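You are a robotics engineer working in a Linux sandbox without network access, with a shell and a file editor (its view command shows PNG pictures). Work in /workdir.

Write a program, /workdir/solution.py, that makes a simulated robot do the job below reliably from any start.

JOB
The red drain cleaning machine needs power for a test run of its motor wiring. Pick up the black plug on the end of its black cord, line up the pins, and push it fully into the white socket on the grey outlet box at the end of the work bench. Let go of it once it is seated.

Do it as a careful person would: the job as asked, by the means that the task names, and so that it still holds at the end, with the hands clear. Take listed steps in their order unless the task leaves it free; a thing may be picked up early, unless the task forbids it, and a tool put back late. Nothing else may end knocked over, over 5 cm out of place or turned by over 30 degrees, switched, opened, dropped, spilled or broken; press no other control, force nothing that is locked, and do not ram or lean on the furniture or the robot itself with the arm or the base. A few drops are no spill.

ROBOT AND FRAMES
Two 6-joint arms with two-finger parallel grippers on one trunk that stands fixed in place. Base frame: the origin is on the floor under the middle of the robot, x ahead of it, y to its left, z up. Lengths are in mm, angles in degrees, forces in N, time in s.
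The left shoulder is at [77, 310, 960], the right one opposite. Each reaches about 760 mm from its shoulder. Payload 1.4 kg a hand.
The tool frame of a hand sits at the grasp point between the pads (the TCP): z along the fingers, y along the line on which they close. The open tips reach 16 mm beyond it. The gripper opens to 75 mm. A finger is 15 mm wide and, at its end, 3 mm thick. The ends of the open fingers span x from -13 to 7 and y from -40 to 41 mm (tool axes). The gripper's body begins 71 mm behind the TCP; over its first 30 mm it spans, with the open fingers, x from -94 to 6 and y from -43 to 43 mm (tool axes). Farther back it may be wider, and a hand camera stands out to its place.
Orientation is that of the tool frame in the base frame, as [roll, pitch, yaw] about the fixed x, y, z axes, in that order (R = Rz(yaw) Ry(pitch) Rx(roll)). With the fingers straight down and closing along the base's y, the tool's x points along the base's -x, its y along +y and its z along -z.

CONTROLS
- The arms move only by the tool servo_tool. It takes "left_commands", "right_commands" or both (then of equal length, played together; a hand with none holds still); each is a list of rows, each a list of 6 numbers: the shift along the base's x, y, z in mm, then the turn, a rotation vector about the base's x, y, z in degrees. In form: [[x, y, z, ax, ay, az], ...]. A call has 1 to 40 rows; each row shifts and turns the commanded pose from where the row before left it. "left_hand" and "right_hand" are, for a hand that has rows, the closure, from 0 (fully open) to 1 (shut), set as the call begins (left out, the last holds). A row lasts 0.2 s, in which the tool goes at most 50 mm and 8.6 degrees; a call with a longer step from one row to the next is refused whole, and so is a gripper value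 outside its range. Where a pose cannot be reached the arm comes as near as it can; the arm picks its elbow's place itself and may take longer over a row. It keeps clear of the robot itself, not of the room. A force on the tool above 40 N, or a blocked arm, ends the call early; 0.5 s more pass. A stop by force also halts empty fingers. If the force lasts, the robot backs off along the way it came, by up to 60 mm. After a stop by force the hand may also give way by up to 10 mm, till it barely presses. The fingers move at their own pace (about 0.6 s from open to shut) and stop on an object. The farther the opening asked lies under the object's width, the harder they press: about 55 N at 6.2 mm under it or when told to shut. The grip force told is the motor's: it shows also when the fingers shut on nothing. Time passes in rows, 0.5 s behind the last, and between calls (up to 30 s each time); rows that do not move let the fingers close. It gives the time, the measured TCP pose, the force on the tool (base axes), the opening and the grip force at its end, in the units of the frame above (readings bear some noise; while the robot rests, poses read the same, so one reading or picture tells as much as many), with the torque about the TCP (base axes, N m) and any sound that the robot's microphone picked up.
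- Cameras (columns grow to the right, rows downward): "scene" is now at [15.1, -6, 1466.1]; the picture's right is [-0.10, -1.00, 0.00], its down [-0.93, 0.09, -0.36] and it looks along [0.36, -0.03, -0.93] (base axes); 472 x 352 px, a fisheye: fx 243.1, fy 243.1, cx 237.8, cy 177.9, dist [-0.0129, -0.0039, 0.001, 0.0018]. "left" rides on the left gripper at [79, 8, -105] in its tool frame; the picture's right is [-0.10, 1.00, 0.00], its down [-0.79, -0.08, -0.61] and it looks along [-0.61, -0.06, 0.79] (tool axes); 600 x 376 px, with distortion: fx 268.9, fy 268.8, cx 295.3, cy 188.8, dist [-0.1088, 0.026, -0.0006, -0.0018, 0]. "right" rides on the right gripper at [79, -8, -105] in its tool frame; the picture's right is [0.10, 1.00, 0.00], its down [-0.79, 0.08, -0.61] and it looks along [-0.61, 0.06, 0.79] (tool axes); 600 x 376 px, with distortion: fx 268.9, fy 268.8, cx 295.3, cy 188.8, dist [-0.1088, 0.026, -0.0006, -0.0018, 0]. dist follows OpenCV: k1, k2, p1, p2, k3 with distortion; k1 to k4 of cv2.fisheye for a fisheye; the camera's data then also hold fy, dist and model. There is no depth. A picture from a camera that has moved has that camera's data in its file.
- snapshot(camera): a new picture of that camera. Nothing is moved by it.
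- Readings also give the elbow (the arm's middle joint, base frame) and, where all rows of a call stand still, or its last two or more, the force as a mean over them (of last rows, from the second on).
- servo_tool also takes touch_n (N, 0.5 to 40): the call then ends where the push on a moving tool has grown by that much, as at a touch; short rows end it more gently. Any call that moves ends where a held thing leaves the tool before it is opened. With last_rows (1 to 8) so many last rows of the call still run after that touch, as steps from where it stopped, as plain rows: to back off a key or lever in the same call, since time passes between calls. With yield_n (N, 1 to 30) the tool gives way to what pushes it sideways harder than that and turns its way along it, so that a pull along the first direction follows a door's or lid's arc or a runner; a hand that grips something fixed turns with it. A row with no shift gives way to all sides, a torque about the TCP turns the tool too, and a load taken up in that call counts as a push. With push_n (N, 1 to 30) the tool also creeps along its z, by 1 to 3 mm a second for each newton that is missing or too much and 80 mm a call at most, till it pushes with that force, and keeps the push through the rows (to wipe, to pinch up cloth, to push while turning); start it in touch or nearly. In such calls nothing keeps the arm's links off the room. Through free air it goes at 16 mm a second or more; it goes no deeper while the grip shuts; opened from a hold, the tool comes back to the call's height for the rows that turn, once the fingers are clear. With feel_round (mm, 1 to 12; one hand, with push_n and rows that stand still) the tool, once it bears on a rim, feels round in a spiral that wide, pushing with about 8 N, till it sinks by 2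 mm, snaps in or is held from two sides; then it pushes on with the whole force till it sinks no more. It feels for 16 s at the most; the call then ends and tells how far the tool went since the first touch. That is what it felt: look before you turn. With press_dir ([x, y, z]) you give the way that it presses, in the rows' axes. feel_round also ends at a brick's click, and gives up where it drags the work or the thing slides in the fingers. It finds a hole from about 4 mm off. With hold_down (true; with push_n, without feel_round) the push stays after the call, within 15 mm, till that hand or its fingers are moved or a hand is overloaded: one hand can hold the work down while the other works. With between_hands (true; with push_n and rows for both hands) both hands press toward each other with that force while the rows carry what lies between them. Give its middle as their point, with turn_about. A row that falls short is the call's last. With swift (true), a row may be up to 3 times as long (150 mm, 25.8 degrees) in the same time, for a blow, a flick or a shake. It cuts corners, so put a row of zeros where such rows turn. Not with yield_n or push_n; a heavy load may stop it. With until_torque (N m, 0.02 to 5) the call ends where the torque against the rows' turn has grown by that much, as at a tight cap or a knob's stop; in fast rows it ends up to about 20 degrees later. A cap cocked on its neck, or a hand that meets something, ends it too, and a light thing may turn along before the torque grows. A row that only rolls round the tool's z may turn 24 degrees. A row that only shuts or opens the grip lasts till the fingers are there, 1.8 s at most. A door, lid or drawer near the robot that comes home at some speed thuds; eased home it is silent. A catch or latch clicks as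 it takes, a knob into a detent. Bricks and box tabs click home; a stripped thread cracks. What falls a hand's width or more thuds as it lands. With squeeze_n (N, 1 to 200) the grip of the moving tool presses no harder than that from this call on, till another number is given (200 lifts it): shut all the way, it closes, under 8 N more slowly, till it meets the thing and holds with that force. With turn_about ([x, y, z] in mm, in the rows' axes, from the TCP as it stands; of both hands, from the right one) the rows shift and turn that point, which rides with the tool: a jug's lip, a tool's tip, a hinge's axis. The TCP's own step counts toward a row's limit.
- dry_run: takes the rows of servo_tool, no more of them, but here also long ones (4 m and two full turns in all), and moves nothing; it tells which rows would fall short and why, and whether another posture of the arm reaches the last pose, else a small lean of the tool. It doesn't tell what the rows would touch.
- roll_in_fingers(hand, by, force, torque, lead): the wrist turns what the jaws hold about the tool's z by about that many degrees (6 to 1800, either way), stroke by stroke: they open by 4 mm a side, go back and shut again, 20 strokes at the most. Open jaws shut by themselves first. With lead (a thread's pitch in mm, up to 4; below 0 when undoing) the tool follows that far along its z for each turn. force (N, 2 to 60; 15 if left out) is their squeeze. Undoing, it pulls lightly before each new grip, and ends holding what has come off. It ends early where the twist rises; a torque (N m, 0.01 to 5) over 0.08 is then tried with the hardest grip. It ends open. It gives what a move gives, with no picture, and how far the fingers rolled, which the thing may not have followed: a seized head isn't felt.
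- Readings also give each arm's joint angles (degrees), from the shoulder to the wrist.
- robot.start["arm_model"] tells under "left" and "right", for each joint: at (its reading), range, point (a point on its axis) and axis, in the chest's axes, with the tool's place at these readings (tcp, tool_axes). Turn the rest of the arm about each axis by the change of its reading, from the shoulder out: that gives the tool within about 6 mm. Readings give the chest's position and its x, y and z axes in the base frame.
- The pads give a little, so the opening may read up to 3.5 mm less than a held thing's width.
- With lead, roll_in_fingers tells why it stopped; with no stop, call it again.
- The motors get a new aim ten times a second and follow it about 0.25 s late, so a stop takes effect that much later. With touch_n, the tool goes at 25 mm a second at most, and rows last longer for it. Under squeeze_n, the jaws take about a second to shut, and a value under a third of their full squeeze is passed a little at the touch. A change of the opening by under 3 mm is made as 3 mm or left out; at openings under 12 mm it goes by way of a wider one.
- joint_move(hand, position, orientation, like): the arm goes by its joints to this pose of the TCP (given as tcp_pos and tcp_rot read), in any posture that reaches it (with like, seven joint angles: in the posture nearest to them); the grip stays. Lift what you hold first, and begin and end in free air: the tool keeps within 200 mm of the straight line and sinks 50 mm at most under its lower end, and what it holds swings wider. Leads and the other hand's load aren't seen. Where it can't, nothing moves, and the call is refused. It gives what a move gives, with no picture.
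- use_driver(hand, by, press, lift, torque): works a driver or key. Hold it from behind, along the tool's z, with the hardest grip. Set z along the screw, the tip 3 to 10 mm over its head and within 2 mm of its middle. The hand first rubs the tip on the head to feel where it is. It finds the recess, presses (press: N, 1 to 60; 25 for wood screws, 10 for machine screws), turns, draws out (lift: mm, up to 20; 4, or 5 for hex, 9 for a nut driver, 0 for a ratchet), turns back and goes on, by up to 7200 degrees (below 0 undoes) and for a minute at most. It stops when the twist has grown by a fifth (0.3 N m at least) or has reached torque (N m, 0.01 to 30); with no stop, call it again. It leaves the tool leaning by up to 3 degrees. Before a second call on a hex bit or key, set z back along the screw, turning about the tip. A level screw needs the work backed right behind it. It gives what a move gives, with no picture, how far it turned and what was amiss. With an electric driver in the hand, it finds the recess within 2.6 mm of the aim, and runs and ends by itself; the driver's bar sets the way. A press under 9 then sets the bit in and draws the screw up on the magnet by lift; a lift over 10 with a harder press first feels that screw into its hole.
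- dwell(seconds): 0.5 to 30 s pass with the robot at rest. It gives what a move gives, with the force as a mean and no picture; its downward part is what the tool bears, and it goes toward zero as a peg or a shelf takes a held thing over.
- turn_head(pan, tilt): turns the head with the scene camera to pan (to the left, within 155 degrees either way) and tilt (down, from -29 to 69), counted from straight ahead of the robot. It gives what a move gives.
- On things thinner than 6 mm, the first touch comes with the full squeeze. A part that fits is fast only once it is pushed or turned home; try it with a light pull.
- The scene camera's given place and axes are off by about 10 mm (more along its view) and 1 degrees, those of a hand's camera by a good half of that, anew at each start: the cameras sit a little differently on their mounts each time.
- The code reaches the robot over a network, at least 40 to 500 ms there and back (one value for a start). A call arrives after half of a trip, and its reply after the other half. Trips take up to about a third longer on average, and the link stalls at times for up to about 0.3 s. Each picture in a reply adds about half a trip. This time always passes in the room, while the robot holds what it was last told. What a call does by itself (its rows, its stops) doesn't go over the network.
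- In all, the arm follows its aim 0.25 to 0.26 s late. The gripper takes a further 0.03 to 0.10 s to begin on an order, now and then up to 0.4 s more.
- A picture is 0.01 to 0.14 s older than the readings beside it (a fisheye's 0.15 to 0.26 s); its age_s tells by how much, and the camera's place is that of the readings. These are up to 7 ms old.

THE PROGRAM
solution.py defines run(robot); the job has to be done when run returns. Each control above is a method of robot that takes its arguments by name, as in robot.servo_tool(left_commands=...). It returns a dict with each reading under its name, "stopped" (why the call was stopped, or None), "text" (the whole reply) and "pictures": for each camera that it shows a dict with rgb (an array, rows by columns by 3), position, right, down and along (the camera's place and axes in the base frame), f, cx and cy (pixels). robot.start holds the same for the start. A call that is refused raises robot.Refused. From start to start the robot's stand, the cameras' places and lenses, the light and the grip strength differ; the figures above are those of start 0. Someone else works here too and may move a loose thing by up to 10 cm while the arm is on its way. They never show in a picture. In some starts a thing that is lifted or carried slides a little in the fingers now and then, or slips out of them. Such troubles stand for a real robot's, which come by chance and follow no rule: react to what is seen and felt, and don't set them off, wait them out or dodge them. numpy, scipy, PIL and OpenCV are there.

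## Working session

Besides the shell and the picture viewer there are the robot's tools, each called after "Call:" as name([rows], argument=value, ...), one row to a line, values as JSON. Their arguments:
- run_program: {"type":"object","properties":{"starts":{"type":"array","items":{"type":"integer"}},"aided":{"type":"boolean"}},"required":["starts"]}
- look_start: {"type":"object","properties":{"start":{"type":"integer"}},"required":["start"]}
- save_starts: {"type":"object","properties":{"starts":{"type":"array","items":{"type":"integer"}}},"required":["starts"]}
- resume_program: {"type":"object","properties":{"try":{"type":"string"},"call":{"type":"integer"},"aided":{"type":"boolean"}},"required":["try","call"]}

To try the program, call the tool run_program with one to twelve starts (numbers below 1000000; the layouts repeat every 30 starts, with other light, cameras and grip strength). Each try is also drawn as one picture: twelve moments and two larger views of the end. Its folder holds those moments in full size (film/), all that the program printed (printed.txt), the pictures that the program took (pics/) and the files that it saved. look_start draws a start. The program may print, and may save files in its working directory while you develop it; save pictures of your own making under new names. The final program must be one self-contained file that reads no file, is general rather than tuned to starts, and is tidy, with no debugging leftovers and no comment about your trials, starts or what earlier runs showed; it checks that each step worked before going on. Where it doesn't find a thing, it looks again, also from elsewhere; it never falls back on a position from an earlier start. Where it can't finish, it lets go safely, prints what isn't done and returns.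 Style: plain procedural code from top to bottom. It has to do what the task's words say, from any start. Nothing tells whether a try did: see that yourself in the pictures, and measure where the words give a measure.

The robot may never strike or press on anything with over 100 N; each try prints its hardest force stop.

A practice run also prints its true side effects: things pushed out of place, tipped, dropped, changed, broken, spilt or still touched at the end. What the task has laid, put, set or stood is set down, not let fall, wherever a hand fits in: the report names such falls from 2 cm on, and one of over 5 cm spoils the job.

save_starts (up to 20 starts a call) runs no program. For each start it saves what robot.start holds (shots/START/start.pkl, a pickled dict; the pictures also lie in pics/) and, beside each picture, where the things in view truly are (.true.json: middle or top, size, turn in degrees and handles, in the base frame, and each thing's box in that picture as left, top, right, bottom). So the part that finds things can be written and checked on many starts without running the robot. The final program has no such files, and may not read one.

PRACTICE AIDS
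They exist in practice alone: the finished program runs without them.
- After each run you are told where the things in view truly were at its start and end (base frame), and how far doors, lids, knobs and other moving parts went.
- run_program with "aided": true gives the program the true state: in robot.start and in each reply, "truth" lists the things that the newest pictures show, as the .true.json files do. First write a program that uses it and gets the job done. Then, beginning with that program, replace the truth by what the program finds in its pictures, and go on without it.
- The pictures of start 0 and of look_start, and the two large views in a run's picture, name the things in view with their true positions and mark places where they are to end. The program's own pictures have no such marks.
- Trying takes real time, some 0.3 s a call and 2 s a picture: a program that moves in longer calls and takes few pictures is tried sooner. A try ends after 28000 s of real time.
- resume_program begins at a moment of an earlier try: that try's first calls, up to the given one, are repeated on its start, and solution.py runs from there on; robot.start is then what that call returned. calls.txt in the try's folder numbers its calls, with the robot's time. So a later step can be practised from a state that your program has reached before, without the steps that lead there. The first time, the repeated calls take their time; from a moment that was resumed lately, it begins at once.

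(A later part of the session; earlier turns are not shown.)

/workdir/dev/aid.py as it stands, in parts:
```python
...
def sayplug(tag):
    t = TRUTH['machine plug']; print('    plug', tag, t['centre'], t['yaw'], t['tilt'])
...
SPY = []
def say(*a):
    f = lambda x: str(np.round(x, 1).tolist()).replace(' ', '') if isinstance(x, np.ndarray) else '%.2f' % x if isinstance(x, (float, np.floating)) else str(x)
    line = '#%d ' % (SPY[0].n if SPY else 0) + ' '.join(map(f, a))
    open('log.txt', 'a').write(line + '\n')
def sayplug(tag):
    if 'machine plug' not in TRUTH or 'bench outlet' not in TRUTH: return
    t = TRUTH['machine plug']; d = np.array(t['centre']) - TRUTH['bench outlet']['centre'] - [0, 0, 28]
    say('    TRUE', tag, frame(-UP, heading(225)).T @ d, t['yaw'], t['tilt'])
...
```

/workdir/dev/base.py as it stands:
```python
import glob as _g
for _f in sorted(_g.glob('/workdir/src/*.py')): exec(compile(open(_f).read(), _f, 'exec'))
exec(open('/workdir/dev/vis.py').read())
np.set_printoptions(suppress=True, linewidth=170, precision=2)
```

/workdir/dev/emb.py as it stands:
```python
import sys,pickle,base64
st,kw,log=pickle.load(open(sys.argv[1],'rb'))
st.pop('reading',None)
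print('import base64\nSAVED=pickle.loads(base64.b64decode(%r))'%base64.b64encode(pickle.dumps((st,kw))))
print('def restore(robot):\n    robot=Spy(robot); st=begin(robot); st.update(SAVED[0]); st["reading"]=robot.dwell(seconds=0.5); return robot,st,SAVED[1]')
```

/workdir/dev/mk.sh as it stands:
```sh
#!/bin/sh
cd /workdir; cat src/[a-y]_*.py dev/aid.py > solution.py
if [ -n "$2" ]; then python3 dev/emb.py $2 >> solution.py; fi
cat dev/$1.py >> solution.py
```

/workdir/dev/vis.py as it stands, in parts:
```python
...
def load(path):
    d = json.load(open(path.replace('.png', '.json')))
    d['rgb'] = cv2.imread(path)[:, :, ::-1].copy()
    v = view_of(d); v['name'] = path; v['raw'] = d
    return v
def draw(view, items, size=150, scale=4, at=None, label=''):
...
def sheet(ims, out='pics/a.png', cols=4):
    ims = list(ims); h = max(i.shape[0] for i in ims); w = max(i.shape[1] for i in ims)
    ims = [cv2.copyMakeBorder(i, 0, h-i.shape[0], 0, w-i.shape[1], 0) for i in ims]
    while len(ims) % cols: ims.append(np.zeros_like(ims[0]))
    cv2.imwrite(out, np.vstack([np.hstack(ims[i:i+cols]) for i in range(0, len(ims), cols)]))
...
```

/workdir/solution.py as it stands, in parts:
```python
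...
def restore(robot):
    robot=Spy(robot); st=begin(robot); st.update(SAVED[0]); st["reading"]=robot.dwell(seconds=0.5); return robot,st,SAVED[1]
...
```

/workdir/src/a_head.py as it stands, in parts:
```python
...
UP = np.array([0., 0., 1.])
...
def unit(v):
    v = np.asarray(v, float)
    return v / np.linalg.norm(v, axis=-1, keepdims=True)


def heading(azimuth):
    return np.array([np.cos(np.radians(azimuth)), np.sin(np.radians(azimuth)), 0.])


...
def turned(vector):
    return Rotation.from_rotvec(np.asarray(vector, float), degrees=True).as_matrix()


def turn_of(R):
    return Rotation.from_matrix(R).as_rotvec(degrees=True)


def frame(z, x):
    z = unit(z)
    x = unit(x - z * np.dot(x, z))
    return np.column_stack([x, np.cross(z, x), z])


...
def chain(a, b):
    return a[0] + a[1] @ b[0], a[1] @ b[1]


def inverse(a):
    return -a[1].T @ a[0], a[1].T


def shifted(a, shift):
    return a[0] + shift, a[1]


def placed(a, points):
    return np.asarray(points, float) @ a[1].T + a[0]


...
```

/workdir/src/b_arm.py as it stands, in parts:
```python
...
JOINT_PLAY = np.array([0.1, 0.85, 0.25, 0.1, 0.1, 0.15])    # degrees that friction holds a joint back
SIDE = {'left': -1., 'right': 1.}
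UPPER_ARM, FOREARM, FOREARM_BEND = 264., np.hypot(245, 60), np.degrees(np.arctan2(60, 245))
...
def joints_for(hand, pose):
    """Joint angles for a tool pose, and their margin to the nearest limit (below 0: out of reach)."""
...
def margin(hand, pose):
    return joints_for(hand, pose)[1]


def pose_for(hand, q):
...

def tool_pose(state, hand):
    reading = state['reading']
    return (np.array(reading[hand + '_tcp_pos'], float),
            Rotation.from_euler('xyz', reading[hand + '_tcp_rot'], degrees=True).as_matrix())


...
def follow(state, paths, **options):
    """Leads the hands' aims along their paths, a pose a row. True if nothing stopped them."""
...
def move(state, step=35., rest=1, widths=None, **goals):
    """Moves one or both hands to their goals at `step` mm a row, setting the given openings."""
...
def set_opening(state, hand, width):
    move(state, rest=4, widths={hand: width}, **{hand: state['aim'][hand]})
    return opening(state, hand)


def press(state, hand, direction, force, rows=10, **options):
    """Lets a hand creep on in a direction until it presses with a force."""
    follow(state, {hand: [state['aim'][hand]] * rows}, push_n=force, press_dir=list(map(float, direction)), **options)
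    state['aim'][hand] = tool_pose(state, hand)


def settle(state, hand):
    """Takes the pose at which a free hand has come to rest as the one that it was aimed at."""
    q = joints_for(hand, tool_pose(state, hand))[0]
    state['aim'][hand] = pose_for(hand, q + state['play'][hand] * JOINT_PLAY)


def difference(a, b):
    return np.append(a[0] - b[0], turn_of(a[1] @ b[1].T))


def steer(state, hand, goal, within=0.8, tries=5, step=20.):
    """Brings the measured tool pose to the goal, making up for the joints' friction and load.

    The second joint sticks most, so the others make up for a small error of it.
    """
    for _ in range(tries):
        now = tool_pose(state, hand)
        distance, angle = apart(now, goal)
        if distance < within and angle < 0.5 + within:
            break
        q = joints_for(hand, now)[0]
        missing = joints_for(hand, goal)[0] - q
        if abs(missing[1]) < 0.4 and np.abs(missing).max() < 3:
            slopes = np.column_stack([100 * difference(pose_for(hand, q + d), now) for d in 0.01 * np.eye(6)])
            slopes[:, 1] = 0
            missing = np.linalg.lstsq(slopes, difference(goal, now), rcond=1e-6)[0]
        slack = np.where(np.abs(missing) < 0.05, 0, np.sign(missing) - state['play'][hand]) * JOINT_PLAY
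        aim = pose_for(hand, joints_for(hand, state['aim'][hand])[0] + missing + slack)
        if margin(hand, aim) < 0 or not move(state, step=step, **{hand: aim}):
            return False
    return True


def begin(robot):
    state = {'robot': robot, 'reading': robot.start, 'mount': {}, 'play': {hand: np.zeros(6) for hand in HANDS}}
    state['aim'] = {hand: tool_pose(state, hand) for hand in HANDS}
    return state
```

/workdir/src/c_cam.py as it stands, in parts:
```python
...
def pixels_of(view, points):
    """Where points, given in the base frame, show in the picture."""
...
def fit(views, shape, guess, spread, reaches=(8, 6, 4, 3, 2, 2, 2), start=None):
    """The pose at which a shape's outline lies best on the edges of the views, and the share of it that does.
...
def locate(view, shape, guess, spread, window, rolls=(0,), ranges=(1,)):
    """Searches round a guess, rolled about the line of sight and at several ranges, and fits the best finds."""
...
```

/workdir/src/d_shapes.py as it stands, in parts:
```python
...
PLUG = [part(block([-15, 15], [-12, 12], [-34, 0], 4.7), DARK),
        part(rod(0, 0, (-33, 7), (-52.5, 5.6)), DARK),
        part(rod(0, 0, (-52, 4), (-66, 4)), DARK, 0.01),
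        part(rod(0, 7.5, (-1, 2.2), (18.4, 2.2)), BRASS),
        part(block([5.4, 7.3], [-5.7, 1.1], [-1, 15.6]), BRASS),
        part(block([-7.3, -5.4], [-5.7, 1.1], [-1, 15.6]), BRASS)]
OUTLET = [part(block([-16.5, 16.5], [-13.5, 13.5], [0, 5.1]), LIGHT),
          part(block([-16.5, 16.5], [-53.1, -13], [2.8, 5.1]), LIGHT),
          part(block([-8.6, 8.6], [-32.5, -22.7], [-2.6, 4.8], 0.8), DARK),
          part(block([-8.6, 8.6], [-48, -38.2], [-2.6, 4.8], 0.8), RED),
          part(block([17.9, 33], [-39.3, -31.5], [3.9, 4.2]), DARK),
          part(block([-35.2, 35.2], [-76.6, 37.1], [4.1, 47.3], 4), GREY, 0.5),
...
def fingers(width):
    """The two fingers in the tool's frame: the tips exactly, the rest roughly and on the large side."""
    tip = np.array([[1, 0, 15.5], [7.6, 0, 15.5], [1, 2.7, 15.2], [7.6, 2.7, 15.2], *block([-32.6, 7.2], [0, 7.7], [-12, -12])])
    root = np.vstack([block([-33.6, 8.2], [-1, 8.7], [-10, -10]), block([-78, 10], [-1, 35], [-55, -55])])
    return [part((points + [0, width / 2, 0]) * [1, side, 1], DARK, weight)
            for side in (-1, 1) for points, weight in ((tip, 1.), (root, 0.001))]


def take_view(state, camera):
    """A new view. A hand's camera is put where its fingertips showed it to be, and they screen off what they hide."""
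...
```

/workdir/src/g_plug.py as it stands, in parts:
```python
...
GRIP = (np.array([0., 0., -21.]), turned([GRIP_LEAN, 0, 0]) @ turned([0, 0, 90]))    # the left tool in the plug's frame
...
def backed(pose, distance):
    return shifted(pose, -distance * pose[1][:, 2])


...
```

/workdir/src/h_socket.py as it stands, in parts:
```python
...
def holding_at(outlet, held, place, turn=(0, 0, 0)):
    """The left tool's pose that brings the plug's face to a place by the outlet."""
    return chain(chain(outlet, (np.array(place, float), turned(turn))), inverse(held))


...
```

```bash
cd /workdir; cat runs/025_start*/log.txt | paste - - ; sed -n '55,64p' runs/024_start5/calls.txt | cut -c1-150
```

```text
#2 start pos [-266.6,-415.4,-853.2] F [-2.8,3.5,-1.3] None []	#2     TRUE  [-0.7,-0.7,-22.0] -133.00 2
#5 17 pos [-264.7,-416.5,-847.4] F [-3.0,2.4,-0.8] None []	#5     TRUE  [0.7,-2.1,-16.0] -133.00 2
#8 12 pos [-266.1,-416.1,-843.1] F [-2.5,-1.3,-0.3] None []	#8     TRUE  [-0.0,-1.4,-12.0] -133.00 2
#11 8 pos [-264.6,-414.9,-837.7] F [-1.8,5.1,-1.9] None []	#11     TRUE  [1.4,-0.0,-7.0] -133.00 1
#13 [0, -8, 0] pos [-265.0,-423.6,-842.4] F [-1.3,4.8,-1.4] None []	#13     TRUE  [0.7,-9.2,-12.0] -133.00 2
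#14 [0, -8, 0] pos [-265.9,-433.7,-845.7] F [-1.3,5.7,-0.3] None []	#14     TRUE  [-0.7,-19.1,-15.0] -133.00 2
#15 [0, 16, 0] pos [-266.0,-418.7,-831.9] F [-2.1,-7.3,-1.5] None []	#15     TRUE  [-0.0,-4.2,0.0] -133.00 1
#16 [0, 10, 0] pos [-266.2,-407.6,-831.6] F [-1.8,-3.6,-0.5] None []	#16     TRUE  [0.0,7.1,0.0] -133.00 1
#17 [0, 10, 0] pos [-265.4,-398.4,-831.1] F [-2.1,-4.9,-0.6] None []	#17     TRUE  [0.7,16.3,0.0] -133.00 1
#18 [0, -20, 0] pos [-265.4,-415.4,-840.6] F [-2.3,4.1,-1.6] None []	#18     TRUE  [0.7,-0.7,-10.0] -133.00 2
#19 [10, 0, 0] pos [-257.2,-415.9,-839.9] F [-2.2,4.6,-2.0] None []	#19     TRUE  [8.5,-1.4,-9.0] -134.00 1
#20 [10, 0, 0] pos [-248.5,-417.1,-839.6] F [-0.1,-5.4,-0.1] None []	#20     TRUE  [17.0,-2.8,-8.0] -134.00 1
#21 [-20, 0, 0] pos [-263.3,-417.1,-839.0] F [-1.5,0.9,-0.4] None []	#21     TRUE  [2.8,-2.8,-8.0] -134.00 1
#22 down pos [-263.5,-417.2,-835.0] F [3.5,-8.5,-1.4] None []	#22     TRUE  [2.8,-2.8,-4.0] -134.00 2
#23 down pos [-263.4,-419.7,-831.3] F [0.1,9.3,-1.8] None []	#23     TRUE  [2.1,-4.9,-1.0] -134.00 3
#24 down pos [-263.5,-423.2,-831.2] F [1.4,-2.0,-1.0] None []	#24     TRUE  [1.4,-8.5,-1.0] -134.00 4
#25 down pos [-263.6,-423.8,-830.8] F [0.7,3.1,-4.4] None []	#25     TRUE  [2.1,-9.2,-1.0] -134.00 4
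#26 down pos [-263.5,-425.3,-829.2] F [-1.8,13.3,-11.1] None []	#26     TRUE  [2.1,-10.6,0.0] -133.00 1
55 84.1 s snapshot
56 85.8 s servo_tool
57 86.1 s snapshot
58 87.0 s snapshot
59 89.0 s servo_tool
60 106.2 s servo_tool
61 106.4 s snapshot
62 106.8 s snapshot
```

```bash
cd /workdir; grep -l snap runs/01*/printed.txt; grep -E "left_(tcp|wrist|mean|joint)|went|heard|plug|near|clock" $(grep -l snap runs/01*/printed.txt | head -1) | head -24; cat > dev/m10.py <<'E'
exec(open('dev/base.py').read())
st,kw,log=pickle.load(open('runs/024_start5/state2.pkl','rb')); s0=pickle.load(open('shots/5/start.pkl','rb'))
def jac(hand,q):
    now=pose_for(hand,q); return np.column_stack([100*difference(pose_for(hand,q+d),now) for d in 0.01*np.eye(6)])
for hand,last in (('left',59),('right',12)):
    aim=tool_pose({'reading':s0},hand); E=[];T=[]
    for name,k,r in log[:last]:
        if name!='servo_tool': continue
        for row in k.get(hand+'_commands',[]): aim=(aim[0]+row[:3],turned(row[3:])@aim[1])
        q=joints_for(hand,tool_pose({'reading':r},hand))[0]; J=jac(hand,q)
        tau=J[:3].T@r[hand+'_wrist_force']/1000*57.3+J[3:].T@r[hand+'_wrist_torque']
        if hand+'_commands' in k: E.append(joints_for(hand,aim)[0]-q); T.append(tau)
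    E=np.array(E);T=np.array(T)
    print(hand,len(E))
    for j in range(6):
        a,b=np.polyfit(np.radians(E[:,j]),T[:,j],1); print(j,round(a,1),round(b,2),np.std(T[:,j]-a*np.radians(E[:,j])-b).round(2),np.std(T[:,j]).round(2))
    if hand=='left': print(np.hstack([E,T])[-12:])
E
python3 dev/m10.py
```

```text
runs/015_start1/printed.txt
#3 near left [ 471.7 -106.6  854.8] err [ 2.  -0.7  1.9] [ 0.  -0.4  0.5] m 48 None F [-1.7, 6.4, 0.9] o 29.2
    plug  [480.0, -92.0, 842.0] -132.0 1
clock: 91.5
left_tcp_pos: [468.2, -106.5, 843.2]
left_tcp_rot: [-171.9, 76.8, 145.0]
left_wrist_force: [-0.1, 2.2, 6.2]
left_mean force: [-3.58, 6.3, 9.12]
left_wrist_torque: [-0.05, 0.08, 0.01]
left_joint angles: [45.2, 45.1, 0.0, 113.6, -55.6, 91.9, 2.3]
the left tool went since the first touch: [0.2, -0.4, -2.2]
heard: snap
    plug  [479.0, -94.0, 834.0] -132.0 0
clock: 93.7
left_tcp_pos: [470.3, -105.2, 846.1]
left_tcp_rot: [-172.0, 78.8, 145.3]
left_wrist_force: [-0.2, 0.9, 2.9]
left_mean force: [-10.99, 12.63, 17.89]
left_wrist_torque: [0.63, 0.6, 0.05]
left_joint angles: [45.1, 45.6, 0.0, 114.2, -58.7, 92.2, 2.0]
    plug  [479.0, -94.0, 834.0] -132.0 0
left 26
0 -73.8 0.11 0.71 0.98
1 -7.9 0.17 0.57 0.58
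2 -43.5 0.18 0.92 1.09
3 1.9 0.27 0.72 0.72
4 -14.3 -0.1 0.26 0.38
5 -5.7 0.04 0.07 0.09
[[ 1.14 -1.56  0.5  -1.28 -2.25 -1.3  -1.63  0.43 -1.35 -0.58  0.57  0.13]
 [ 0.84 -0.1  -1.06 -1.46 -2.26 -0.99 -0.46  0.31  0.75  0.47  0.2   0.16]
 [ 1.21  0.41 -1.47 -1.69 -1.42 -0.63 -1.17  0.57  1.67  0.85  0.35  0.1 ]
 [ 1.19  0.28 -1.16 -2.2  -2.64 -1.   -1.25  0.67  1.66  0.8   0.42  0.17]
 [ 1.15  0.3  -0.61 -2.13 -2.48 -1.08 -1.1  -0.33  0.34  0.15  0.4   0.17]
 [ 0.89  0.24 -0.51 -2.06 -2.25 -0.9  -1.18  0.07  0.12  0.06  0.39  0.22]
 [ 1.38  0.42 -0.2  -1.81 -1.5  -0.31 -2.03 -0.09 -0.02 -0.01  0.57  0.01]
 [ 1.18  0.4  -0.13 -1.19 -1.91 -0.51 -1.54 -0.29 -0.02 -0.08  0.42  0.1 ]
 [ 0.82  0.47 -0.34 -0.93 -2.33 -0.85 -1.04 -0.45 -0.39 -0.28  0.31  0.15]
 [ 0.68  0.64 -0.3  -1.53 -2.98 -1.13 -0.88 -0.66  0.31  0.06  0.33  0.16]
 [ 1.15  0.6  -1.05 -0.97 -2.07 -0.72 -1.61 -0.14  0.81  0.3   0.48  0.1 ]
 [ 1.24  0.77 -0.87 -1.05 -1.95 -1.14 -2.12  0.75  2.46  1.01  0.73  0.07]]
right 6
0 -45.9 -0.2 0.32 0.37
1 -21.4 0.63 0.56 0.57
2 68.2 1.35 1.06 1.11
3 -88.5 0.55 0.62 0.84
4 -3.5 0.05 0.11 0.11
5 -13.2 -0.02 0.03 0.07
```

```bash
cd /workdir; python3 - <<'E'
s=open('src/b_arm.py').read()
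s=s.replace('''def tool_pose(state, hand):''','''def difference(a, b):
    return np.append(a[0] - b[0], turn_of(a[1] @ b[1].T))


def slopes_at(hand, q):
    """How the tool shifts (mm) and turns (degrees) for a degree of each joint."""
    return np.column_stack([100 * difference(pose_for(hand, q + d), pose_for(hand, q)) for d in 0.01 * np.eye(6)])


def tool_pose(state, hand):''').replace('''def difference(a, b):
    return np.append(a[0] - b[0], turn_of(a[1] @ b[1].T))


def steer''','def steer').replace("np.column_stack([100 * difference(pose_for(hand, q + d), now) for d in 0.01 * np.eye(6)])","slopes_at(hand, q)")
s=s.replace("SIDE = {","JOINT_STIFFNESS = np.array([80., 80., 80., 10., 10., 10.])    # N m a radian\nSIDE = {")
s=s.replace('''def begin(robot):''','''def bear(state, hand, force, step=6.):
    """Adds a force (N, base axes) to what a hand exerts, by aiming each joint as far ahead as it will give."""
    slopes = slopes_at(hand, joints_for(hand, tool_pose(state, hand))[0])
    torques = np.degrees(slopes[:3].T @ force / 1000)
    q = joints_for(hand, state['aim'][hand])[0] + np.degrees(torques / JOINT_STIFFNESS)
    return move(state, step=step, **{hand: pose_for(hand, q)})


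def begin(robot):''')
open('src/b_arm.py','w').write(s)
E
cat >> dev/aid.py <<'E'
def tell(st, tag, hand='left'):
    B = frame(-UP, heading(225)); r = st['reading']; t = r['text']; p = tool_pose(st, hand)
    say(tag, 'pos', B.T @ p[0], 'rot', turn_of(B.T @ p[1] @ GRIP[1].T), 'F', B.T @ r[hand + '_wrist_force'], r['stopped'] or '', [l for l in t.split('\n') if 'heard' in l or 'went' in l] or ''); sayplug('')
E
cat > dev/e19.py <<'E'
def run(robot):
    robot, st, kw = restore(robot); SPY.append(robot); held = kw['held']; outlets = kw['outlets']; S = outlets['left'][1]
    take_view(st, 'right'); tell(st, 'start')
    for h in (10, 3, 0):
        steer(st, 'left', holding_at(outlets['left'], held, [0, 0, -h]), tries=3, step=5); tell(st, h)
    take_view(st, 'right')
    for k in range(9):
        bear(st, 'left', -2*UP); tell(st, 2*k+2)
        if 'snap' in st['reading']['text']: break
    take_view(st, 'right'); take_view(st, 'left')
E
dev/mk.sh e19 dev/s58.pkl
```

```text
(no output)
```

Call:
resume_program(try="024_start5", call=58, aided=true)

```text
start 5: the program ran to its end; ended at 118 s after 23 calls; force stops 0; side effects: mains plug is still touched; mains cord is still touched; picture: runs/026_start5/film.png
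truly, at the start (base frame, mm): machine plug middle [535.0, 118.0, 772.0], turned 135.0 degrees; bench outlet middle [479.0, -94.0, 806.0], turned -135.0 degrees; outlet test button middle [499.0, -114.0, 808.0], slid to -0.0 (shut 0.0, open 2.0); outlet reset button middle [510.0, -125.0, 808.0], slid to -0.0 (shut 0.0, open 2.0); new motor cord locknut middle [674.0, -71.0, 859.0], turned to 0.0 degrees (shut 0.0, open 3.0); new motor pulley middle [679.0, -190.0, 835.0], turned to 0.0 degrees (shut 0.0, open 360.0); new motor box cover middle [695.0, -17.0, 862.0], turned -135.0 degrees
truly, at the end (base frame, mm): machine plug middle [488.0, -87.0, 834.0], turned -131.0 degrees; bench outlet middle [479.0, -94.0, 806.0], turned -135.0 degrees; outlet test button middle [499.0, -114.0, 808.0], slid to -0.0 (shut 0.0, open 2.0); outlet reset button middle [510.0, -125.0, 808.0], slid to -0.0 (shut 0.0, open 2.0); new motor pulley middle [679.0, -190.0, 835.0], turned to 0.0 degrees (shut 0.0, open 360.0); new motor cord locknut middle [674.0, -71.0, 859.0], turned to 0.0 degrees (shut 0.0, open 3.0); new motor box cover middle [695.0, -17.0, 862.0], turned -135.0 degrees; new motor direction switch middle [724.0, -38.0, 909.0], turned to -0.0 degrees (shut -24.0, open 24.0); new motor middle [758.0, -86.0, 838.0], turned -135.0 degrees; new motor hose barb middle [730.0, 8.0, 801.0], turned to -0.0 degrees (shut 0.0, open 3.0); machine cord middle [699.0, 157.0, 907.0]; spanner middle [866.0, 46.0, 764.0], turned -51.0 degrees; steel parts dish middle [686.0, 311.0, 777.0], turned -135.0 degrees
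truly, parts that move: outlet test button slides from 0 (shut) to 2 (open) mm: -0 at the start, -0 to -0 on the way, -0 at the end; outlet reset button slides from 0 (shut) to 2 (open) mm: -0 at the start, -0 to -0 on the way, -0 at the end; new motor cord locknut turns from 0 (shut) to 3 (open) degrees: 0 at the start, 0 to 0 on the way, 0 at the end; new motor pulley turns from 0 (shut) to 360 (open) degrees: 0 at the start, 0 to 0 on the way, 0 at the end; new motor direction switch turns from -24 (shut) to 24 (open) degrees: -0 at the start, -0 to -0 on the way, -0 at the end; new motor hose barb turns from 0 (shut) to 3 (open) degrees: -0 at the start, -0 to -0 on the way, -0 at the end
```

```bash
cd /workdir; cat runs/026_start*/log.txt | paste - - 
```

```text
#2 start pos [-266.5,-415.4,-853.4] rot [2.9,0.5,-5.5] F [-1.6,3.8,-0.3]  	#2     TRUE  [-0.7,-0.7,-22.0] -133.00 2
#5 10 pos [-265.7,-415.5,-839.6] rot [2.5,0.0,-5.9] F [-1.5,2.3,-1.5]  	#5     TRUE  [-0.0,-1.4,-9.0] -133.00 2
#8 3 pos [-264.2,-416.4,-833.7] rot [2.8,0.1,-5.4] F [-1.1,3.6,-1.0]  	#8     TRUE  [1.4,-1.4,-3.0] -133.00 2
#11 0 pos [-264.5,-416.5,-832.4] rot [2.2,0.4,-5.7] F [-2.8,5.7,-1.1]  	#11     TRUE  [0.7,-2.1,-1.0] -133.00 2
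#13 2 pos [-265.4,-416.4,-830.7] rot [1.9,0.5,-5.6] F [-1.0,3.4,-3.2]  	#13     TRUE  [-0.0,-2.8,0.0] -133.00 1
#14 4 pos [-265.3,-415.9,-829.8] rot [1.7,0.6,-5.5] F [-0.6,4.5,-4.9]  	#14     TRUE  [-0.0,-2.8,0.0] -133.00 1
#15 6 pos [-264.8,-415.7,-829.1] rot [1.5,0.6,-5.6] F [-2.1,3.7,-6.8]  	#15     TRUE  [-0.0,-2.8,0.0] -133.00 1
#16 8 pos [-264.8,-415.0,-828.5] rot [1.5,0.6,-5.5] F [-1.6,0.1,-8.2]  	#16     TRUE  [-0.7,-2.1,0.0] -133.00 1
#17 10 pos [-276.9,-417.8,-833.3] rot [2.7,0.6,-8.2] F [-1.3,-0.6,-0.4] stopped in row 5 (left hand): the arm was blocked; the commanded pose is now the measured one 	#17     TRUE  [-10.6,-3.5,-2.0] -131.00 2
#18 12 pos [-276.8,-415.7,-830.7] rot [2.0,0.6,-8.2] F [-3.5,-0.2,-3.7]  	#18     TRUE  [-11.3,-1.4,0.0] -131.00 1
#19 14 pos [-276.5,-415.4,-829.5] rot [1.9,0.7,-8.2] F [-2.3,0.6,-6.1]  	#19     TRUE  [-11.3,-1.4,0.0] -131.00 1
#20 16 pos [-276.2,-415.4,-828.9] rot [1.4,0.7,-8.1] F [-0.7,2.8,-6.4]  	#20     TRUE  [-10.6,-2.1,0.0] -131.00 1
#21 18 pos [-275.8,-414.7,-828.3] rot [1.4,0.7,-8.1] F [-1.7,-1.3,-7.3]  	#21     TRUE  [-11.3,-1.4,0.0] -131.00 1
```

```bash
cd /workdir; sed -i 's/def bear(state, hand, force, step=6.):/def bear(state, hand, force, step=6., **options):/; s/return move(state, step=step, \*\*{hand: pose_for(hand, q)})/return follow(state, {hand: between(hand, state["aim"][hand], pose_for(hand, q), 5)}, **options)/' src/b_arm.py
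cat > dev/e19.py <<'E'
def run(robot):
    robot, st, kw = restore(robot); SPY.append(robot); held = kw['held']; outlets = kw['outlets']; S = outlets['left'][1]
    take_view(st, 'right'); tell(st, 'start')
    for h in (3, 0):
        steer(st, 'left', holding_at(outlets['left'], held, [0, 2, -h]), tries=3, step=5); tell(st, h)
    for k in range(2, 24, 2):
        bear(st, 'left', -2*UP, **({} if k < 7 else dict(push_n=k, press_dir=[0, 0, -1]))); tell(st, k)
        if 'snap' in st['reading']['text'] or st['reading']['stopped']: break
    take_view(st, 'right'); take_view(st, 'left')
E
dev/mk.sh e19 dev/s58.pkl
```

```text
(no output)
```

Call:
resume_program(try="024_start5", call=58, aided=true)

```text
start 5: the program ran to its end; ended at 109 s after 16 calls; force stops 0; side effects: mains plug is still touched; mains cord is still touched; picture: runs/027_start5/film.png
truly, at the start (base frame, mm): machine plug middle [535.0, 118.0, 772.0], turned 135.0 degrees; bench outlet middle [479.0, -94.0, 806.0], turned -135.0 degrees; outlet test button middle [499.0, -114.0, 808.0], slid to -0.0 (shut 0.0, open 2.0); outlet reset button middle [510.0, -125.0, 808.0], slid to -0.0 (shut 0.0, open 2.0); new motor cord locknut middle [674.0, -71.0, 859.0], turned to 0.0 degrees (shut 0.0, open 3.0); new motor pulley middle [679.0, -190.0, 835.0], turned to 0.0 degrees (shut 0.0, open 360.0); new motor box cover middle [695.0, -17.0, 862.0], turned -135.0 degrees
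truly, at the end (base frame, mm): machine plug middle [479.0, -94.0, 834.0], turned -133.0 degrees; bench outlet middle [479.0, -94.0, 806.0], turned -135.0 degrees; outlet test button middle [499.0, -114.0, 808.0], slid to -0.0 (shut 0.0, open 2.0); outlet reset button middle [510.0, -125.0, 808.0], slid to -0.0 (shut 0.0, open 2.0); new motor pulley middle [679.0, -190.0, 835.0], turned to 0.0 degrees (shut 0.0, open 360.0); new motor cord locknut middle [674.0, -71.0, 859.0], turned to 0.0 degrees (shut 0.0, open 3.0); new motor direction switch middle [724.0, -38.0, 909.0], turned to -0.0 degrees (shut -24.0, open 24.0); new motor box cover middle [695.0, -17.0, 862.0], turned -135.0 degrees; new motor middle [758.0, -86.0, 838.0], turned -135.0 degrees; new motor hose barb middle [730.0, 8.0, 801.0], turned to -0.0 degrees (shut 0.0, open 3.0); machine cord middle [697.0, 157.0, 907.0]; spanner middle [866.0, 46.0, 764.0], turned -51.0 degrees
truly, parts that move: outlet test button slides from 0 (shut) to 2 (open) mm: -0 at the start, -0 to -0 on the way, -0 at the end; outlet reset button slides from 0 (shut) to 2 (open) mm: -0 at the start, -0 to -0 on the way, -0 at the end; new motor cord locknut turns from 0 (shut) to 3 (open) degrees: 0 at the start, 0 to 0 on the way, 0 at the end; new motor pulley turns from 0 (shut) to 360 (open) degrees: 0 at the start, 0 to 0 on the way, 0 at the end; new motor direction switch turns from -24 (shut) to 24 (open) degrees: -0 at the start, -0 to -0 on the way, -0 at the end; new motor hose barb turns from 0 (shut) to 3 (open) degrees: -0 at the start, -0 to -0 on the way, -0 at the end
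```

```bash
cd /workdir; cat runs/027_start*/log.txt | paste - - 
```

```text
#2 start pos [-266.5,-415.4,-853.4] rot [2.9,0.5,-5.5] F [-1.6,3.8,-0.3]  	#2     TRUE  [-0.7,-0.7,-22.0] -133.00 2
#5 3 pos [-265.3,-413.9,-833.0] rot [2.6,0.2,-5.8] F [-3.0,1.0,-1.3]  	#5     TRUE  [0.7,0.7,-2.0] -133.00 2
#8 0 pos [-265.1,-414.3,-832.5] rot [2.2,0.2,-5.8] F [-1.4,6.8,-2.0]  	#8     TRUE  [0.0,0.0,-2.0] -133.00 1
#9 2 pos [-265.1,-414.3,-831.5] rot [1.7,0.2,-5.8] F [-1.6,5.2,-6.3]  	#9     TRUE  [0.0,0.0,-2.0] -133.00 1
#10 4 pos [-264.7,-413.8,-830.9] rot [1.5,0.2,-5.7] F [-2.6,3.9,-7.5]  	#10     TRUE  [0.0,0.0,-2.0] -133.00 1
#11 6 pos [-264.5,-413.3,-830.0] rot [1.3,0.2,-5.5] F [-1.6,4.5,-8.4]  	#11     TRUE  [0.0,0.0,-1.0] -133.00 1
#12 8 pos [-264.4,-413.0,-829.2] rot [1.3,0.3,-5.2] F [-1.9,6.2,-11.5]  	#12     TRUE  [0.0,0.0,-1.0] -133.00 1
#13 10 pos [-263.9,-412.4,-827.7] rot [1.0,0.4,-5.1] F [-2.3,9.1,-12.5]  	#13     TRUE  [0.0,0.0,-1.0] -133.00 1
#14 12 pos [-266.7,-414.1,-830.7] rot [2.0,0.3,-5.5] F [-0.6,1.8,-0.8] stopped in row 5 (left hand): the arm was blocked; the commanded pose is now the measured one ['heard: snap']	#14     TRUE  [0.0,0.0,0.0] -133.00 0
```

```bash
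cd /workdir; cat > dev/m11.py <<'E'
exec(open('dev/base.py').read())
st,kw,_=pickle.load(open('dev/s58.pkl','rb')); outlets=kw['outlets']; held=kw['held']
ims=[]
for f,h,t in [(sorted(glob.glob('runs/025_start5/pics/*right.png'))[-2],7,(1.4,0,-7)),(sorted(glob.glob('runs/026_start5/pics/*right.png'))[-2],1,(.7,-2.1,-1)),(sorted(glob.glob('runs/027_start5/pics/*right.png'))[-1],0,(0,0,0))]:
    v=load(f); v['camera']=chain(v['camera'],st['mount']['right'])
    guess=chain(outlets['right'],(np.array([t[0],0,-h-0.]),np.eye(3)))
    v['screens']=[(p,guess) for p in PLUG[:2]]+[(p,chain(guess,inverse(held))) for p in fingers(29)]
    box,sb=fit([v],OUTLET,outlets['right'],[3,3,3,1,1,1],(3,2,2,2))
    v['screens']=v['screens'][2:]
    guess=chain(box,(np.array([t[0],0,-h-0.]),np.eye(3)))
    p,sh=locate(v,PLUG[:3],guess,[0.7,3,1.5,2,1,1],6); rel=chain(inverse(box),p)
    print(f,round(sb,2),round(sh,2),rel[0],turn_of(rel[1]),t)
    im=draw(v,[(PLUG[:3],p)],size=90,scale=5,at=pixels_of(v,placed(p,[0,0,-10]))); ims.append(im)
v=load(sorted(glob.glob('runs/027_start5/pics/*left.png'))[-1]); ims.append(cv2.resize(v['rgb'][:300,150:450,::-1].astype(np.uint8),(450,450)))
sheet(ims)
E
python3 dev/m11.py
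```

```text
runs/025_start5/pics/088_right.png 0.6 1.0 [ 1.1  -0.02 -7.38] [-0.24  0.38  0.03] (1.4, 0, -7)
runs/026_start5/pics/088_right.png 0.59 0.96 [ 0.34 -0.61 -1.89] [-0.03  0.19 -0.04] (0.7, -2.1, -1)
runs/027_start5/pics/092_right.png 0.61 0.97 [-0.24  1.21 -0.98] [-0.32  0.28 -0.07] (0, 0, 0)
```

View /workdir/pics/a.png

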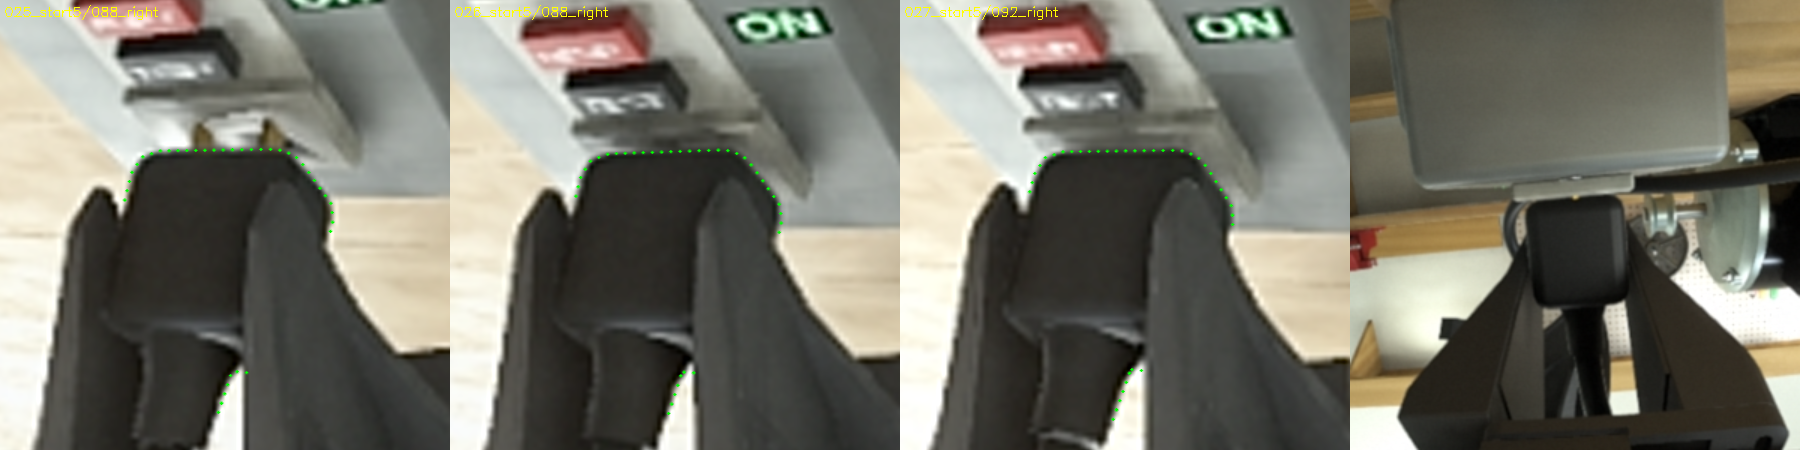

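```bash
cd /workdir; python3 - <<'E'
s=open('src/b_arm.py').read()
a=s.index('def bear('); b=s.index('def begin(')
s=s[:a]+'''def loaded(state, hand, pose, force):
    """The aim beyond a pose at which the hand exerts a force (N, base axes): each joint leads by what it will give."""
    torques = np.degrees(slopes_at(hand, joints_for(hand, tool_pose(state, hand))[0])[:3].T @ force / 1000)
    return pose_for(hand, joints_for(hand, pose)[0] + np.degrees(torques / JOINT_STIFFNESS))


'''+s[b:]
open('src/b_arm.py','w').write(s)
E
cat > dev/e19.py <<'E'
def run(robot):
    robot, st, kw = restore(robot); SPY.append(robot); held = kw['held']; outlets = kw['outlets']; S = outlets['left'][1]
    take_view(st, 'right'); tell(st, 'start')
    for g in (-2, 3):
        for h in (15, 5, 0):
            steer(st, 'left', holding_at(outlets['left'], held, [0, g, -h]), tries=3, step=5); tell(st, h)
        now = tool_pose(st, 'left'); way = unit(loaded(st, 'left', now, -UP)[0]-now[0]); say(way)
        move(st, step=12, left=loaded(st, 'left', st['aim']['left'], -5*UP)); tell(st, 'bear')
        for k in range(4):
            press(st, 'left', way, 18, rows=4); tell(st, 'push')
            if 'snap' in st['reading']['text'] or st['reading']['stopped']: break
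        follow(st, {'left': [st['aim']['left']]*12}, yield_n=1); tell(st, 'yield')
        st['aim']['left'] = tool_pose(st, 'left')
        if g > 0: break
        move(st, step=10, left=shifted(st['aim']['left'], 40*UP)); tell(st, 'up'); settle(st, 'left')
    set_opening(st, 'left', 50); tell(st, 'open')
    take_view(st, 'right'); take_view(st, 'left')
E
dev/mk.sh e19 dev/s58.pkl
```

```text
(no output)
```

Call:
resume_program(try="024_start5", call=58, aided=true)

```text
start 5: the program ran to its end; ended at 137 s after 33 calls; force stops 0; side effects: mains plug is still touched; mains cord is still touched; picture: runs/028_start5/film.png
truly, at the start (base frame, mm): machine plug middle [535.0, 118.0, 772.0], turned 135.0 degrees; bench outlet middle [479.0, -94.0, 806.0], turned -135.0 degrees; outlet test button middle [499.0, -114.0, 808.0], slid to -0.0 (shut 0.0, open 2.0); outlet reset button middle [510.0, -125.0, 808.0], slid to -0.0 (shut 0.0, open 2.0); new motor cord locknut middle [674.0, -71.0, 859.0], turned to 0.0 degrees (shut 0.0, open 3.0); new motor pulley middle [679.0, -190.0, 835.0], turned to 0.0 degrees (shut 0.0, open 360.0); new motor box cover middle [695.0, -17.0, 862.0], turned -135.0 degrees
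truly, at the end (base frame, mm): machine plug middle [518.0, -102.0, 836.0], turned -38.0 degrees; bench outlet middle [479.0, -94.0, 806.0], turned -135.0 degrees; outlet test button middle [499.0, -114.0, 808.0], slid to -0.0 (shut 0.0, open 2.0); outlet reset button middle [510.0, -125.0, 808.0], slid to -0.0 (shut 0.0, open 2.0); new motor pulley middle [679.0, -190.0, 835.0], turned to 0.0 degrees (shut 0.0, open 360.0); new motor cord locknut middle [674.0, -71.0, 859.0], turned to 0.0 degrees (shut 0.0, open 3.0); new motor direction switch middle [724.0, -38.0, 909.0], turned to -0.0 degrees (shut -24.0, open 24.0); new motor box cover middle [695.0, -17.0, 862.0], turned -135.0 degrees; new motor middle [758.0, -86.0, 838.0], turned -135.0 degrees; new motor blue wire terminal middle [710.0, -2.0, 829.0], turned -45.0 degrees; new motor hose barb middle [730.0, 8.0, 801.0], turned to -0.0 degrees (shut 0.0, open 3.0); machine cord middle [699.0, 161.0, 906.0]; spanner middle [866.0, 46.0, 764.0], turned -51.0 degrees
truly, parts that move: outlet test button slides from 0 (shut) to 2 (open) mm: -0 at the start, -0 to -0 on the way, -0 at the end; outlet reset button slides from 0 (shut) to 2 (open) mm: -0 at the start, -0 to -0 on the way, -0 at the end; new motor cord locknut turns from 0 (shut) to 3 (open) degrees: 0 at the start, 0 to 0 on the way, 0 at the end; new motor pulley turns from 0 (shut) to 360 (open) degrees: 0 at the start, 0 to 0 on the way, 0 at the end; new motor direction switch turns from -24 (shut) to 24 (open) degrees: -0 at the start, -0 to -0 on the way, -0 at the end; new motor hose barb turns from 0 (shut) to 3 (open) degrees: -0 at the start, -0 to -0 on the way, -0 at the end
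```

```bash
cd /workdir; cat runs/028_start*/log.txt | tr '\n' '|' | sed 's/|#[0-9]* *TRUE/ T/g' | tr '|' '\n' 
```

```text
#2 start pos [-266.5,-415.4,-853.4] rot [2.9,0.5,-5.5] F [-1.6,3.8,-0.3]   T  [-0.7,-0.7,-22.0] -133.00 2
#5 15 pos [-264.5,-417.7,-844.3] rot [2.4,0.2,-5.6] F [-1.8,3.7,-0.8]   T  [1.4,-2.8,-13.0] -133.00 2
#6 5 pos [-265.4,-418.0,-835.4] rot [2.6,-0.0,-5.6] F [-0.6,1.0,-0.6]   T  [0.7,-3.5,-4.0] -133.00 2
#9 0 pos [-265.9,-418.6,-831.4] rot [2.4,0.5,-5.9] F [-2.8,4.4,-0.3]   T  [-0.0,-4.2,0.0] -133.00 2
#9 [-0.3,0.3,-0.9]
#10 bear pos [-265.6,-417.6,-829.7] rot [2.1,-0.0,-5.7] F [-1.2,2.2,-4.9]   T  [-0.7,-3.5,0.0] -133.00 2
#11 push pos [-265.4,-418.2,-829.6] rot [5.2,0.1,-5.8] F [-1.3,1.0,-9.4]   T  [-0.7,-4.9,-1.0] -133.00 5
#12 push pos [-265.3,-419.2,-829.3] rot [8.7,0.3,-5.8] F [-2.5,0.8,-11.1]   T  [-1.4,-5.7,-1.0] -133.00 8
#13 push pos [-276.7,-421.6,-835.0] rot [13.3,0.6,-8.5] F [-1.7,-1.7,0.1] stopped in row 4 (left hand): the arm was blocked; the commanded pose is now the measured one  T  [-10.6,-6.4,-4.0] -130.00 11
#14 yield pos [-276.7,-420.8,-832.8] rot [12.7,0.5,-8.5] F [-1.0,-0.1,0.7]   T  [-11.3,-5.7,-2.0] -130.00 11
#15 up pos [-277.3,-413.8,-849.7] rot [9.3,0.3,-8.4] F [-2.1,-3.1,-0.2]   T  [-10.6,0.7,-18.0] -130.00 7
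#18 15 pos [-265.9,-412.7,-846.3] rot [2.0,0.4,-5.6] F [-1.1,0.1,0.0]   T  [0.7,2.1,-15.0] -133.00 0
#21 5 pos [-264.5,-412.7,-836.2] rot [1.7,0.4,-5.5] F [-2.8,5.2,0.2]   T  [1.4,1.4,-5.0] -133.00 0
#24 0 pos [-265.2,-413.9,-832.3] rot [2.4,0.2,-5.7] F [-2.2,5.0,-1.2]   T  [0.7,0.7,-2.0] -133.00 1
#24 [-0.3,0.3,-0.9]
#25 bear pos [-264.5,-412.5,-830.4] rot [2.0,0.2,-5.5] F [-2.3,0.8,-5.8]   T  [0.7,0.7,-2.0] -133.00 1
#26 push pos [-264.2,-412.0,-829.5] rot [5.0,0.4,-5.4] F [-2.8,0.8,-10.6]   T  [0.0,1.4,-1.0] -133.00 4
#27 push pos [-264.0,-411.3,-828.5] rot [8.1,0.5,-5.4] F [-1.3,4.7,-13.8]   T  [0.7,2.1,-1.0] -133.00 6
#28 push pos [-263.8,-411.4,-827.5] rot [10.6,0.6,-5.3] F [-2.8,5.1,-13.5]   T  [0.7,2.1,-1.0] -133.00 7
#29 push pos [-263.8,-411.4,-827.3] rot [11.5,0.6,-5.3] F [-1.2,3.2,-18.8]   T  [0.7,2.1,-1.0] -132.00 6
#30 yield pos [-272.3,-413.4,-832.1] rot [8.4,1.0,-7.6] F [-0.1,-1.6,-0.7] stopped in row 12 (left hand): the arm was blocked; the commanded pose is now the measured one  T  [-5.7,1.4,-2.0] -130.00 2
#31 open pos [-269.7,-411.7,-828.9] rot [7.4,1.0,-6.6] F [-0.2,-0.5,0.0]   T  [-21.9,-33.2,-2.0] -38.00 34
```

```bash
cd /workdir; cat > dev/e19.py <<'E'
def run(robot):
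    robot, st, kw = restore(robot); SPY.append(robot); held = kw['held']; outlets = kw['outlets']; S = outlets['left'][1]
    take_view(st, 'right'); tell(st, 'start')
    for a, g in ((0, -2), (3, 2), (-3, 2), (0, 5.5), (0, -1), (2, 2), (0, 0), (0, 1), (0, 2)):
        for h in (8, 0):
            steer(st, 'left', holding_at(outlets['left'], held, [a, g, -h]), within=0.5, tries=4, step=5)
        tell(st, (a, g))
        follow(st, {'left': [loaded(st, 'left', st['aim']['left'], -f*UP) for f in (2, 4, 7, 10, 13, 16, 19, 20, 20, 20, 17, 14, 11, 8, 5, 2, 0, 0)]}); tell(st, 'push')
        if 'snap' in st['reading']['text']: break
    take_view(st, 'right'); take_view(st, 'left')
    set_opening(st, 'left', 50); tell(st, 'open')
    take_view(st, 'right'); take_view(st, 'left')
E
dev/mk.sh e19 dev/s58.pkl; cat > dev/l.sh <<'E'
#!/bin/sh
for f in /workdir/runs/$1*/log.txt; do echo "== $f"; cat $f | tr '\n' '|' | sed 's/|#[0-9]* *TRUE/ T/g' | tr '|' '\n'; done
E
chmod +x dev/l.sh
```

```text
(no output)
```

Call:
resume_program(try="024_start5", call=58, aided=true)

```text
start 5: the program ran to its end; ended at 167 s after 51 calls; force stops 0; side effects: mains cord is still touched; picture: runs/029_start5/film.png
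truly, at the start (base frame, mm): machine plug middle [535.0, 118.0, 772.0], turned 135.0 degrees; bench outlet middle [479.0, -94.0, 806.0], turned -135.0 degrees; outlet test button middle [499.0, -114.0, 808.0], slid to -0.0 (shut 0.0, open 2.0); outlet reset button middle [510.0, -125.0, 808.0], slid to -0.0 (shut 0.0, open 2.0); new motor cord locknut middle [674.0, -71.0, 859.0], turned to 0.0 degrees (shut 0.0, open 3.0); new motor pulley middle [679.0, -190.0, 835.0], turned to 0.0 degrees (shut 0.0, open 360.0); new motor box cover middle [695.0, -17.0, 862.0], turned -135.0 degrees
truly, at the end (base frame, mm): machine plug middle [479.0, -94.0, 834.0], turned -133.0 degrees; bench outlet middle [479.0, -94.0, 806.0], turned -135.0 degrees; outlet test button middle [499.0, -114.0, 808.0], slid to -0.0 (shut 0.0, open 2.0); outlet reset button middle [510.0, -125.0, 808.0], slid to -0.0 (shut 0.0, open 2.0); new motor pulley middle [679.0, -190.0, 835.0], turned to 0.0 degrees (shut 0.0, open 360.0); new motor cord locknut middle [674.0, -71.0, 859.0], turned to 0.0 degrees (shut 0.0, open 3.0); new motor box cover middle [695.0, -17.0, 862.0], turned -135.0 degrees; new motor direction switch middle [724.0, -38.0, 909.0], turned to -0.0 degrees (shut -24.0, open 24.0); new motor middle [758.0, -86.0, 838.0], turned -135.0 degrees; new motor hose barb middle [730.0, 8.0, 801.0], turned to -0.0 degrees (shut 0.0, open 3.0); machine cord middle [693.0, 143.0, 895.0]; spanner middle [866.0, 46.0, 764.0], turned -51.0 degrees
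truly, parts that move: outlet test button slides from 0 (shut) to 2 (open) mm: -0 at the start, -0 to -0 on the way, -0 at the end; outlet reset button slides from 0 (shut) to 2 (open) mm: -0 at the start, -0 to -0 on the way, -0 at the end; new motor cord locknut turns from 0 (shut) to 3 (open) degrees: 0 at the start, 0 to 0 on the way, 0 at the end; new motor pulley turns from 0 (shut) to 360 (open) degrees: 0 at the start, 0 to 0 on the way, 0 at the end; new motor direction switch turns from -24 (shut) to 24 (open) degrees: -0 at the start, -0 to -0 on the way, -0 at the end; new motor hose barb turns from 0 (shut) to 3 (open) degrees: -0 at the start, -0 to -0 on the way, -0 at the end
```

```bash
cd /workdir; dev/l.sh 029
```

```text
== /workdir/runs/029_start5/log.txt
#2 start pos [-266.5,-415.4,-853.4] rot [2.9,0.5,-5.5] F [-1.6,3.8,-0.3]   T  [-0.7,-0.7,-22.0] -133.00 2
#10 (0, -2) pos [-265.2,-417.8,-831.2] rot [2.1,0.4,-5.3] F [-0.6,3.3,-0.2]   T  [-0.0,-2.8,0.0] -134.00 1
#11 push pos [-266.2,-420.0,-832.5] rot [2.2,0.1,-5.2] F [-3.3,4.5,-1.0]   T  [-1.4,-5.7,-2.0] -133.00 0
#19 (3, 2) pos [-261.8,-415.7,-831.1] rot [3.0,0.3,-5.4] F [-1.5,5.7,-0.7]   T  [4.2,-1.4,0.0] -133.00 1
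#20 push pos [-262.4,-416.1,-830.7] rot [3.1,0.3,-5.4] F [-1.9,3.2,0.0]   T  [3.5,-2.1,0.0] -133.00 0
#28 (-3, 2) pos [-268.4,-414.6,-830.7] rot [3.2,0.2,-5.9] F [1.8,-4.7,-0.2]   T  [-2.8,0.0,0.0] -133.00 0
#29 push pos [-268.3,-414.7,-830.9] rot [3.5,0.0,-5.9] F [-3.0,2.5,0.2]   T  [-2.8,0.0,0.0] -132.00 0
#36 (0, 5.5) pos [-264.7,-411.0,-830.7] rot [2.8,0.3,-5.6] F [-1.9,2.3,-1.7]   T  [1.4,2.8,0.0] -133.00 0
#37 push pos [-265.0,-411.0,-830.5] rot [3.3,0.2,-5.4] F [-1.8,4.9,0.7]   T  [0.7,3.5,0.0] -133.00 0
#45 (0, -1) pos [-265.3,-416.5,-831.6] rot [2.2,-0.0,-5.6] F [-1.8,16.8,-8.0]   T  [-0.0,-1.4,-1.0] -133.00 1
#46 push pos [-265.6,-415.5,-830.5] rot [1.7,0.0,-5.4] F [-1.8,17.3,-7.0]  ['heard: snap'] T  [0.0,0.0,0.0] -133.00 1
#49 open pos [-267.5,-414.7,-830.9] rot [1.6,0.1,-5.8] F [0.2,1.5,-0.6]   T  [0.0,0.0,0.0] -133.00 0
```

```bash
cd /workdir; cat > dev/m12.py <<'E'
exec(open('dev/base.py').read())
T={0:(585,-129),1:(479,-94),2:(514,-129),3:(549,-94)}
for L in (0,1):
  outlet=(np.array([*T[L],808.]),frame(-UP,heading(225)))
  for a,g,h in ((-195,45,165),(-195,45,215),(-195,85,200),(-160,85,200),(-160,110,200)):
    out=[]
    for tilt,yaw in ((25,8),(35,8),(45,8),(55,8),(70,8),(45,0),(45,15)):
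        plug=chain(outlet,(np.array([a,g,-h+0.]),turned([0,0,-yaw])@turned([0,tilt,0])))
        out.append([round(margin('left',backed(chain(plug,GRIP),d))) for d in (90,0)])
    print(L,(a,g,h),out)
outlet=(np.array([573,-114.5,807.3]),frame(-UP,heading(227)))
plug=chain(outlet,(np.array([-194.9,43.1,-163.7]),turned([-0.3,41.8,10.2]))); print([joints_for('left',backed(chain(plug,GRIP),d)) for d in (90,0)])
E
python3 dev/m12.py; tail -5 runs/024_start0/calls.txt
```

```text
0 (-195, 45, 165) [[21, -2], [18, -4], [17, -4], [17, -4], [19, -3], [-1, -16], [30, 5]]
0 (-195, 45, 215) [[9, -11], [7, -12], [7, -12], [8, -11], [12, -8], [-11, -24], [20, -3]]
0 (-195, 85, 200) [[26, 7], [23, 6], [22, 5], [23, 6], [25, 9], [4, -7], [36, 15]]
0 (-160, 85, 200) [[35, 16], [34, 15], [34, 15], [34, 17], [27, 20], [16, 4], [47, 24]]
0 (-160, 110, 200) [[43, 26], [42, 25], [37, 25], [32, 26], [25, 29], [23, 13], [45, 34]]
1 (-195, 45, 165) [[49, 50], [42, 48], [36, 43], [30, 38], [24, 33], [28, 36], [44, 51]]
1 (-195, 45, 215) [[49, 38], [42, 38], [36, 38], [30, 38], [24, 33], [28, 26], [44, 48]]
1 (-195, 85, 200) [[46, 53], [39, 46], [32, 41], [27, 36], [20, 30], [25, 33], [40, 48]]
1 (-160, 85, 200) [[49, 56], [42, 50], [35, 44], [30, 39], [23, 33], [28, 36], [43, 52]]
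1 (-160, 110, 200) [[47, 55], [40, 48], [33, 42], [27, 37], [20, 31], [26, 34], [41, 50]]
[(array([-0.04, 70.5 , 13.76, 45.87, 25.33,  6.34]), np.float64(-4.9101303777320595)), (array([ 7.66, 74.84, 13.76, 33.16, 31.58, 15.82]), np.float64(-13.562859443495313))]
17 28.2 s servo_tool
18 31.0 s servo_tool
19 33.3 s servo_tool
20 36.1 s servo_tool
21 36.2 s snapshot
```

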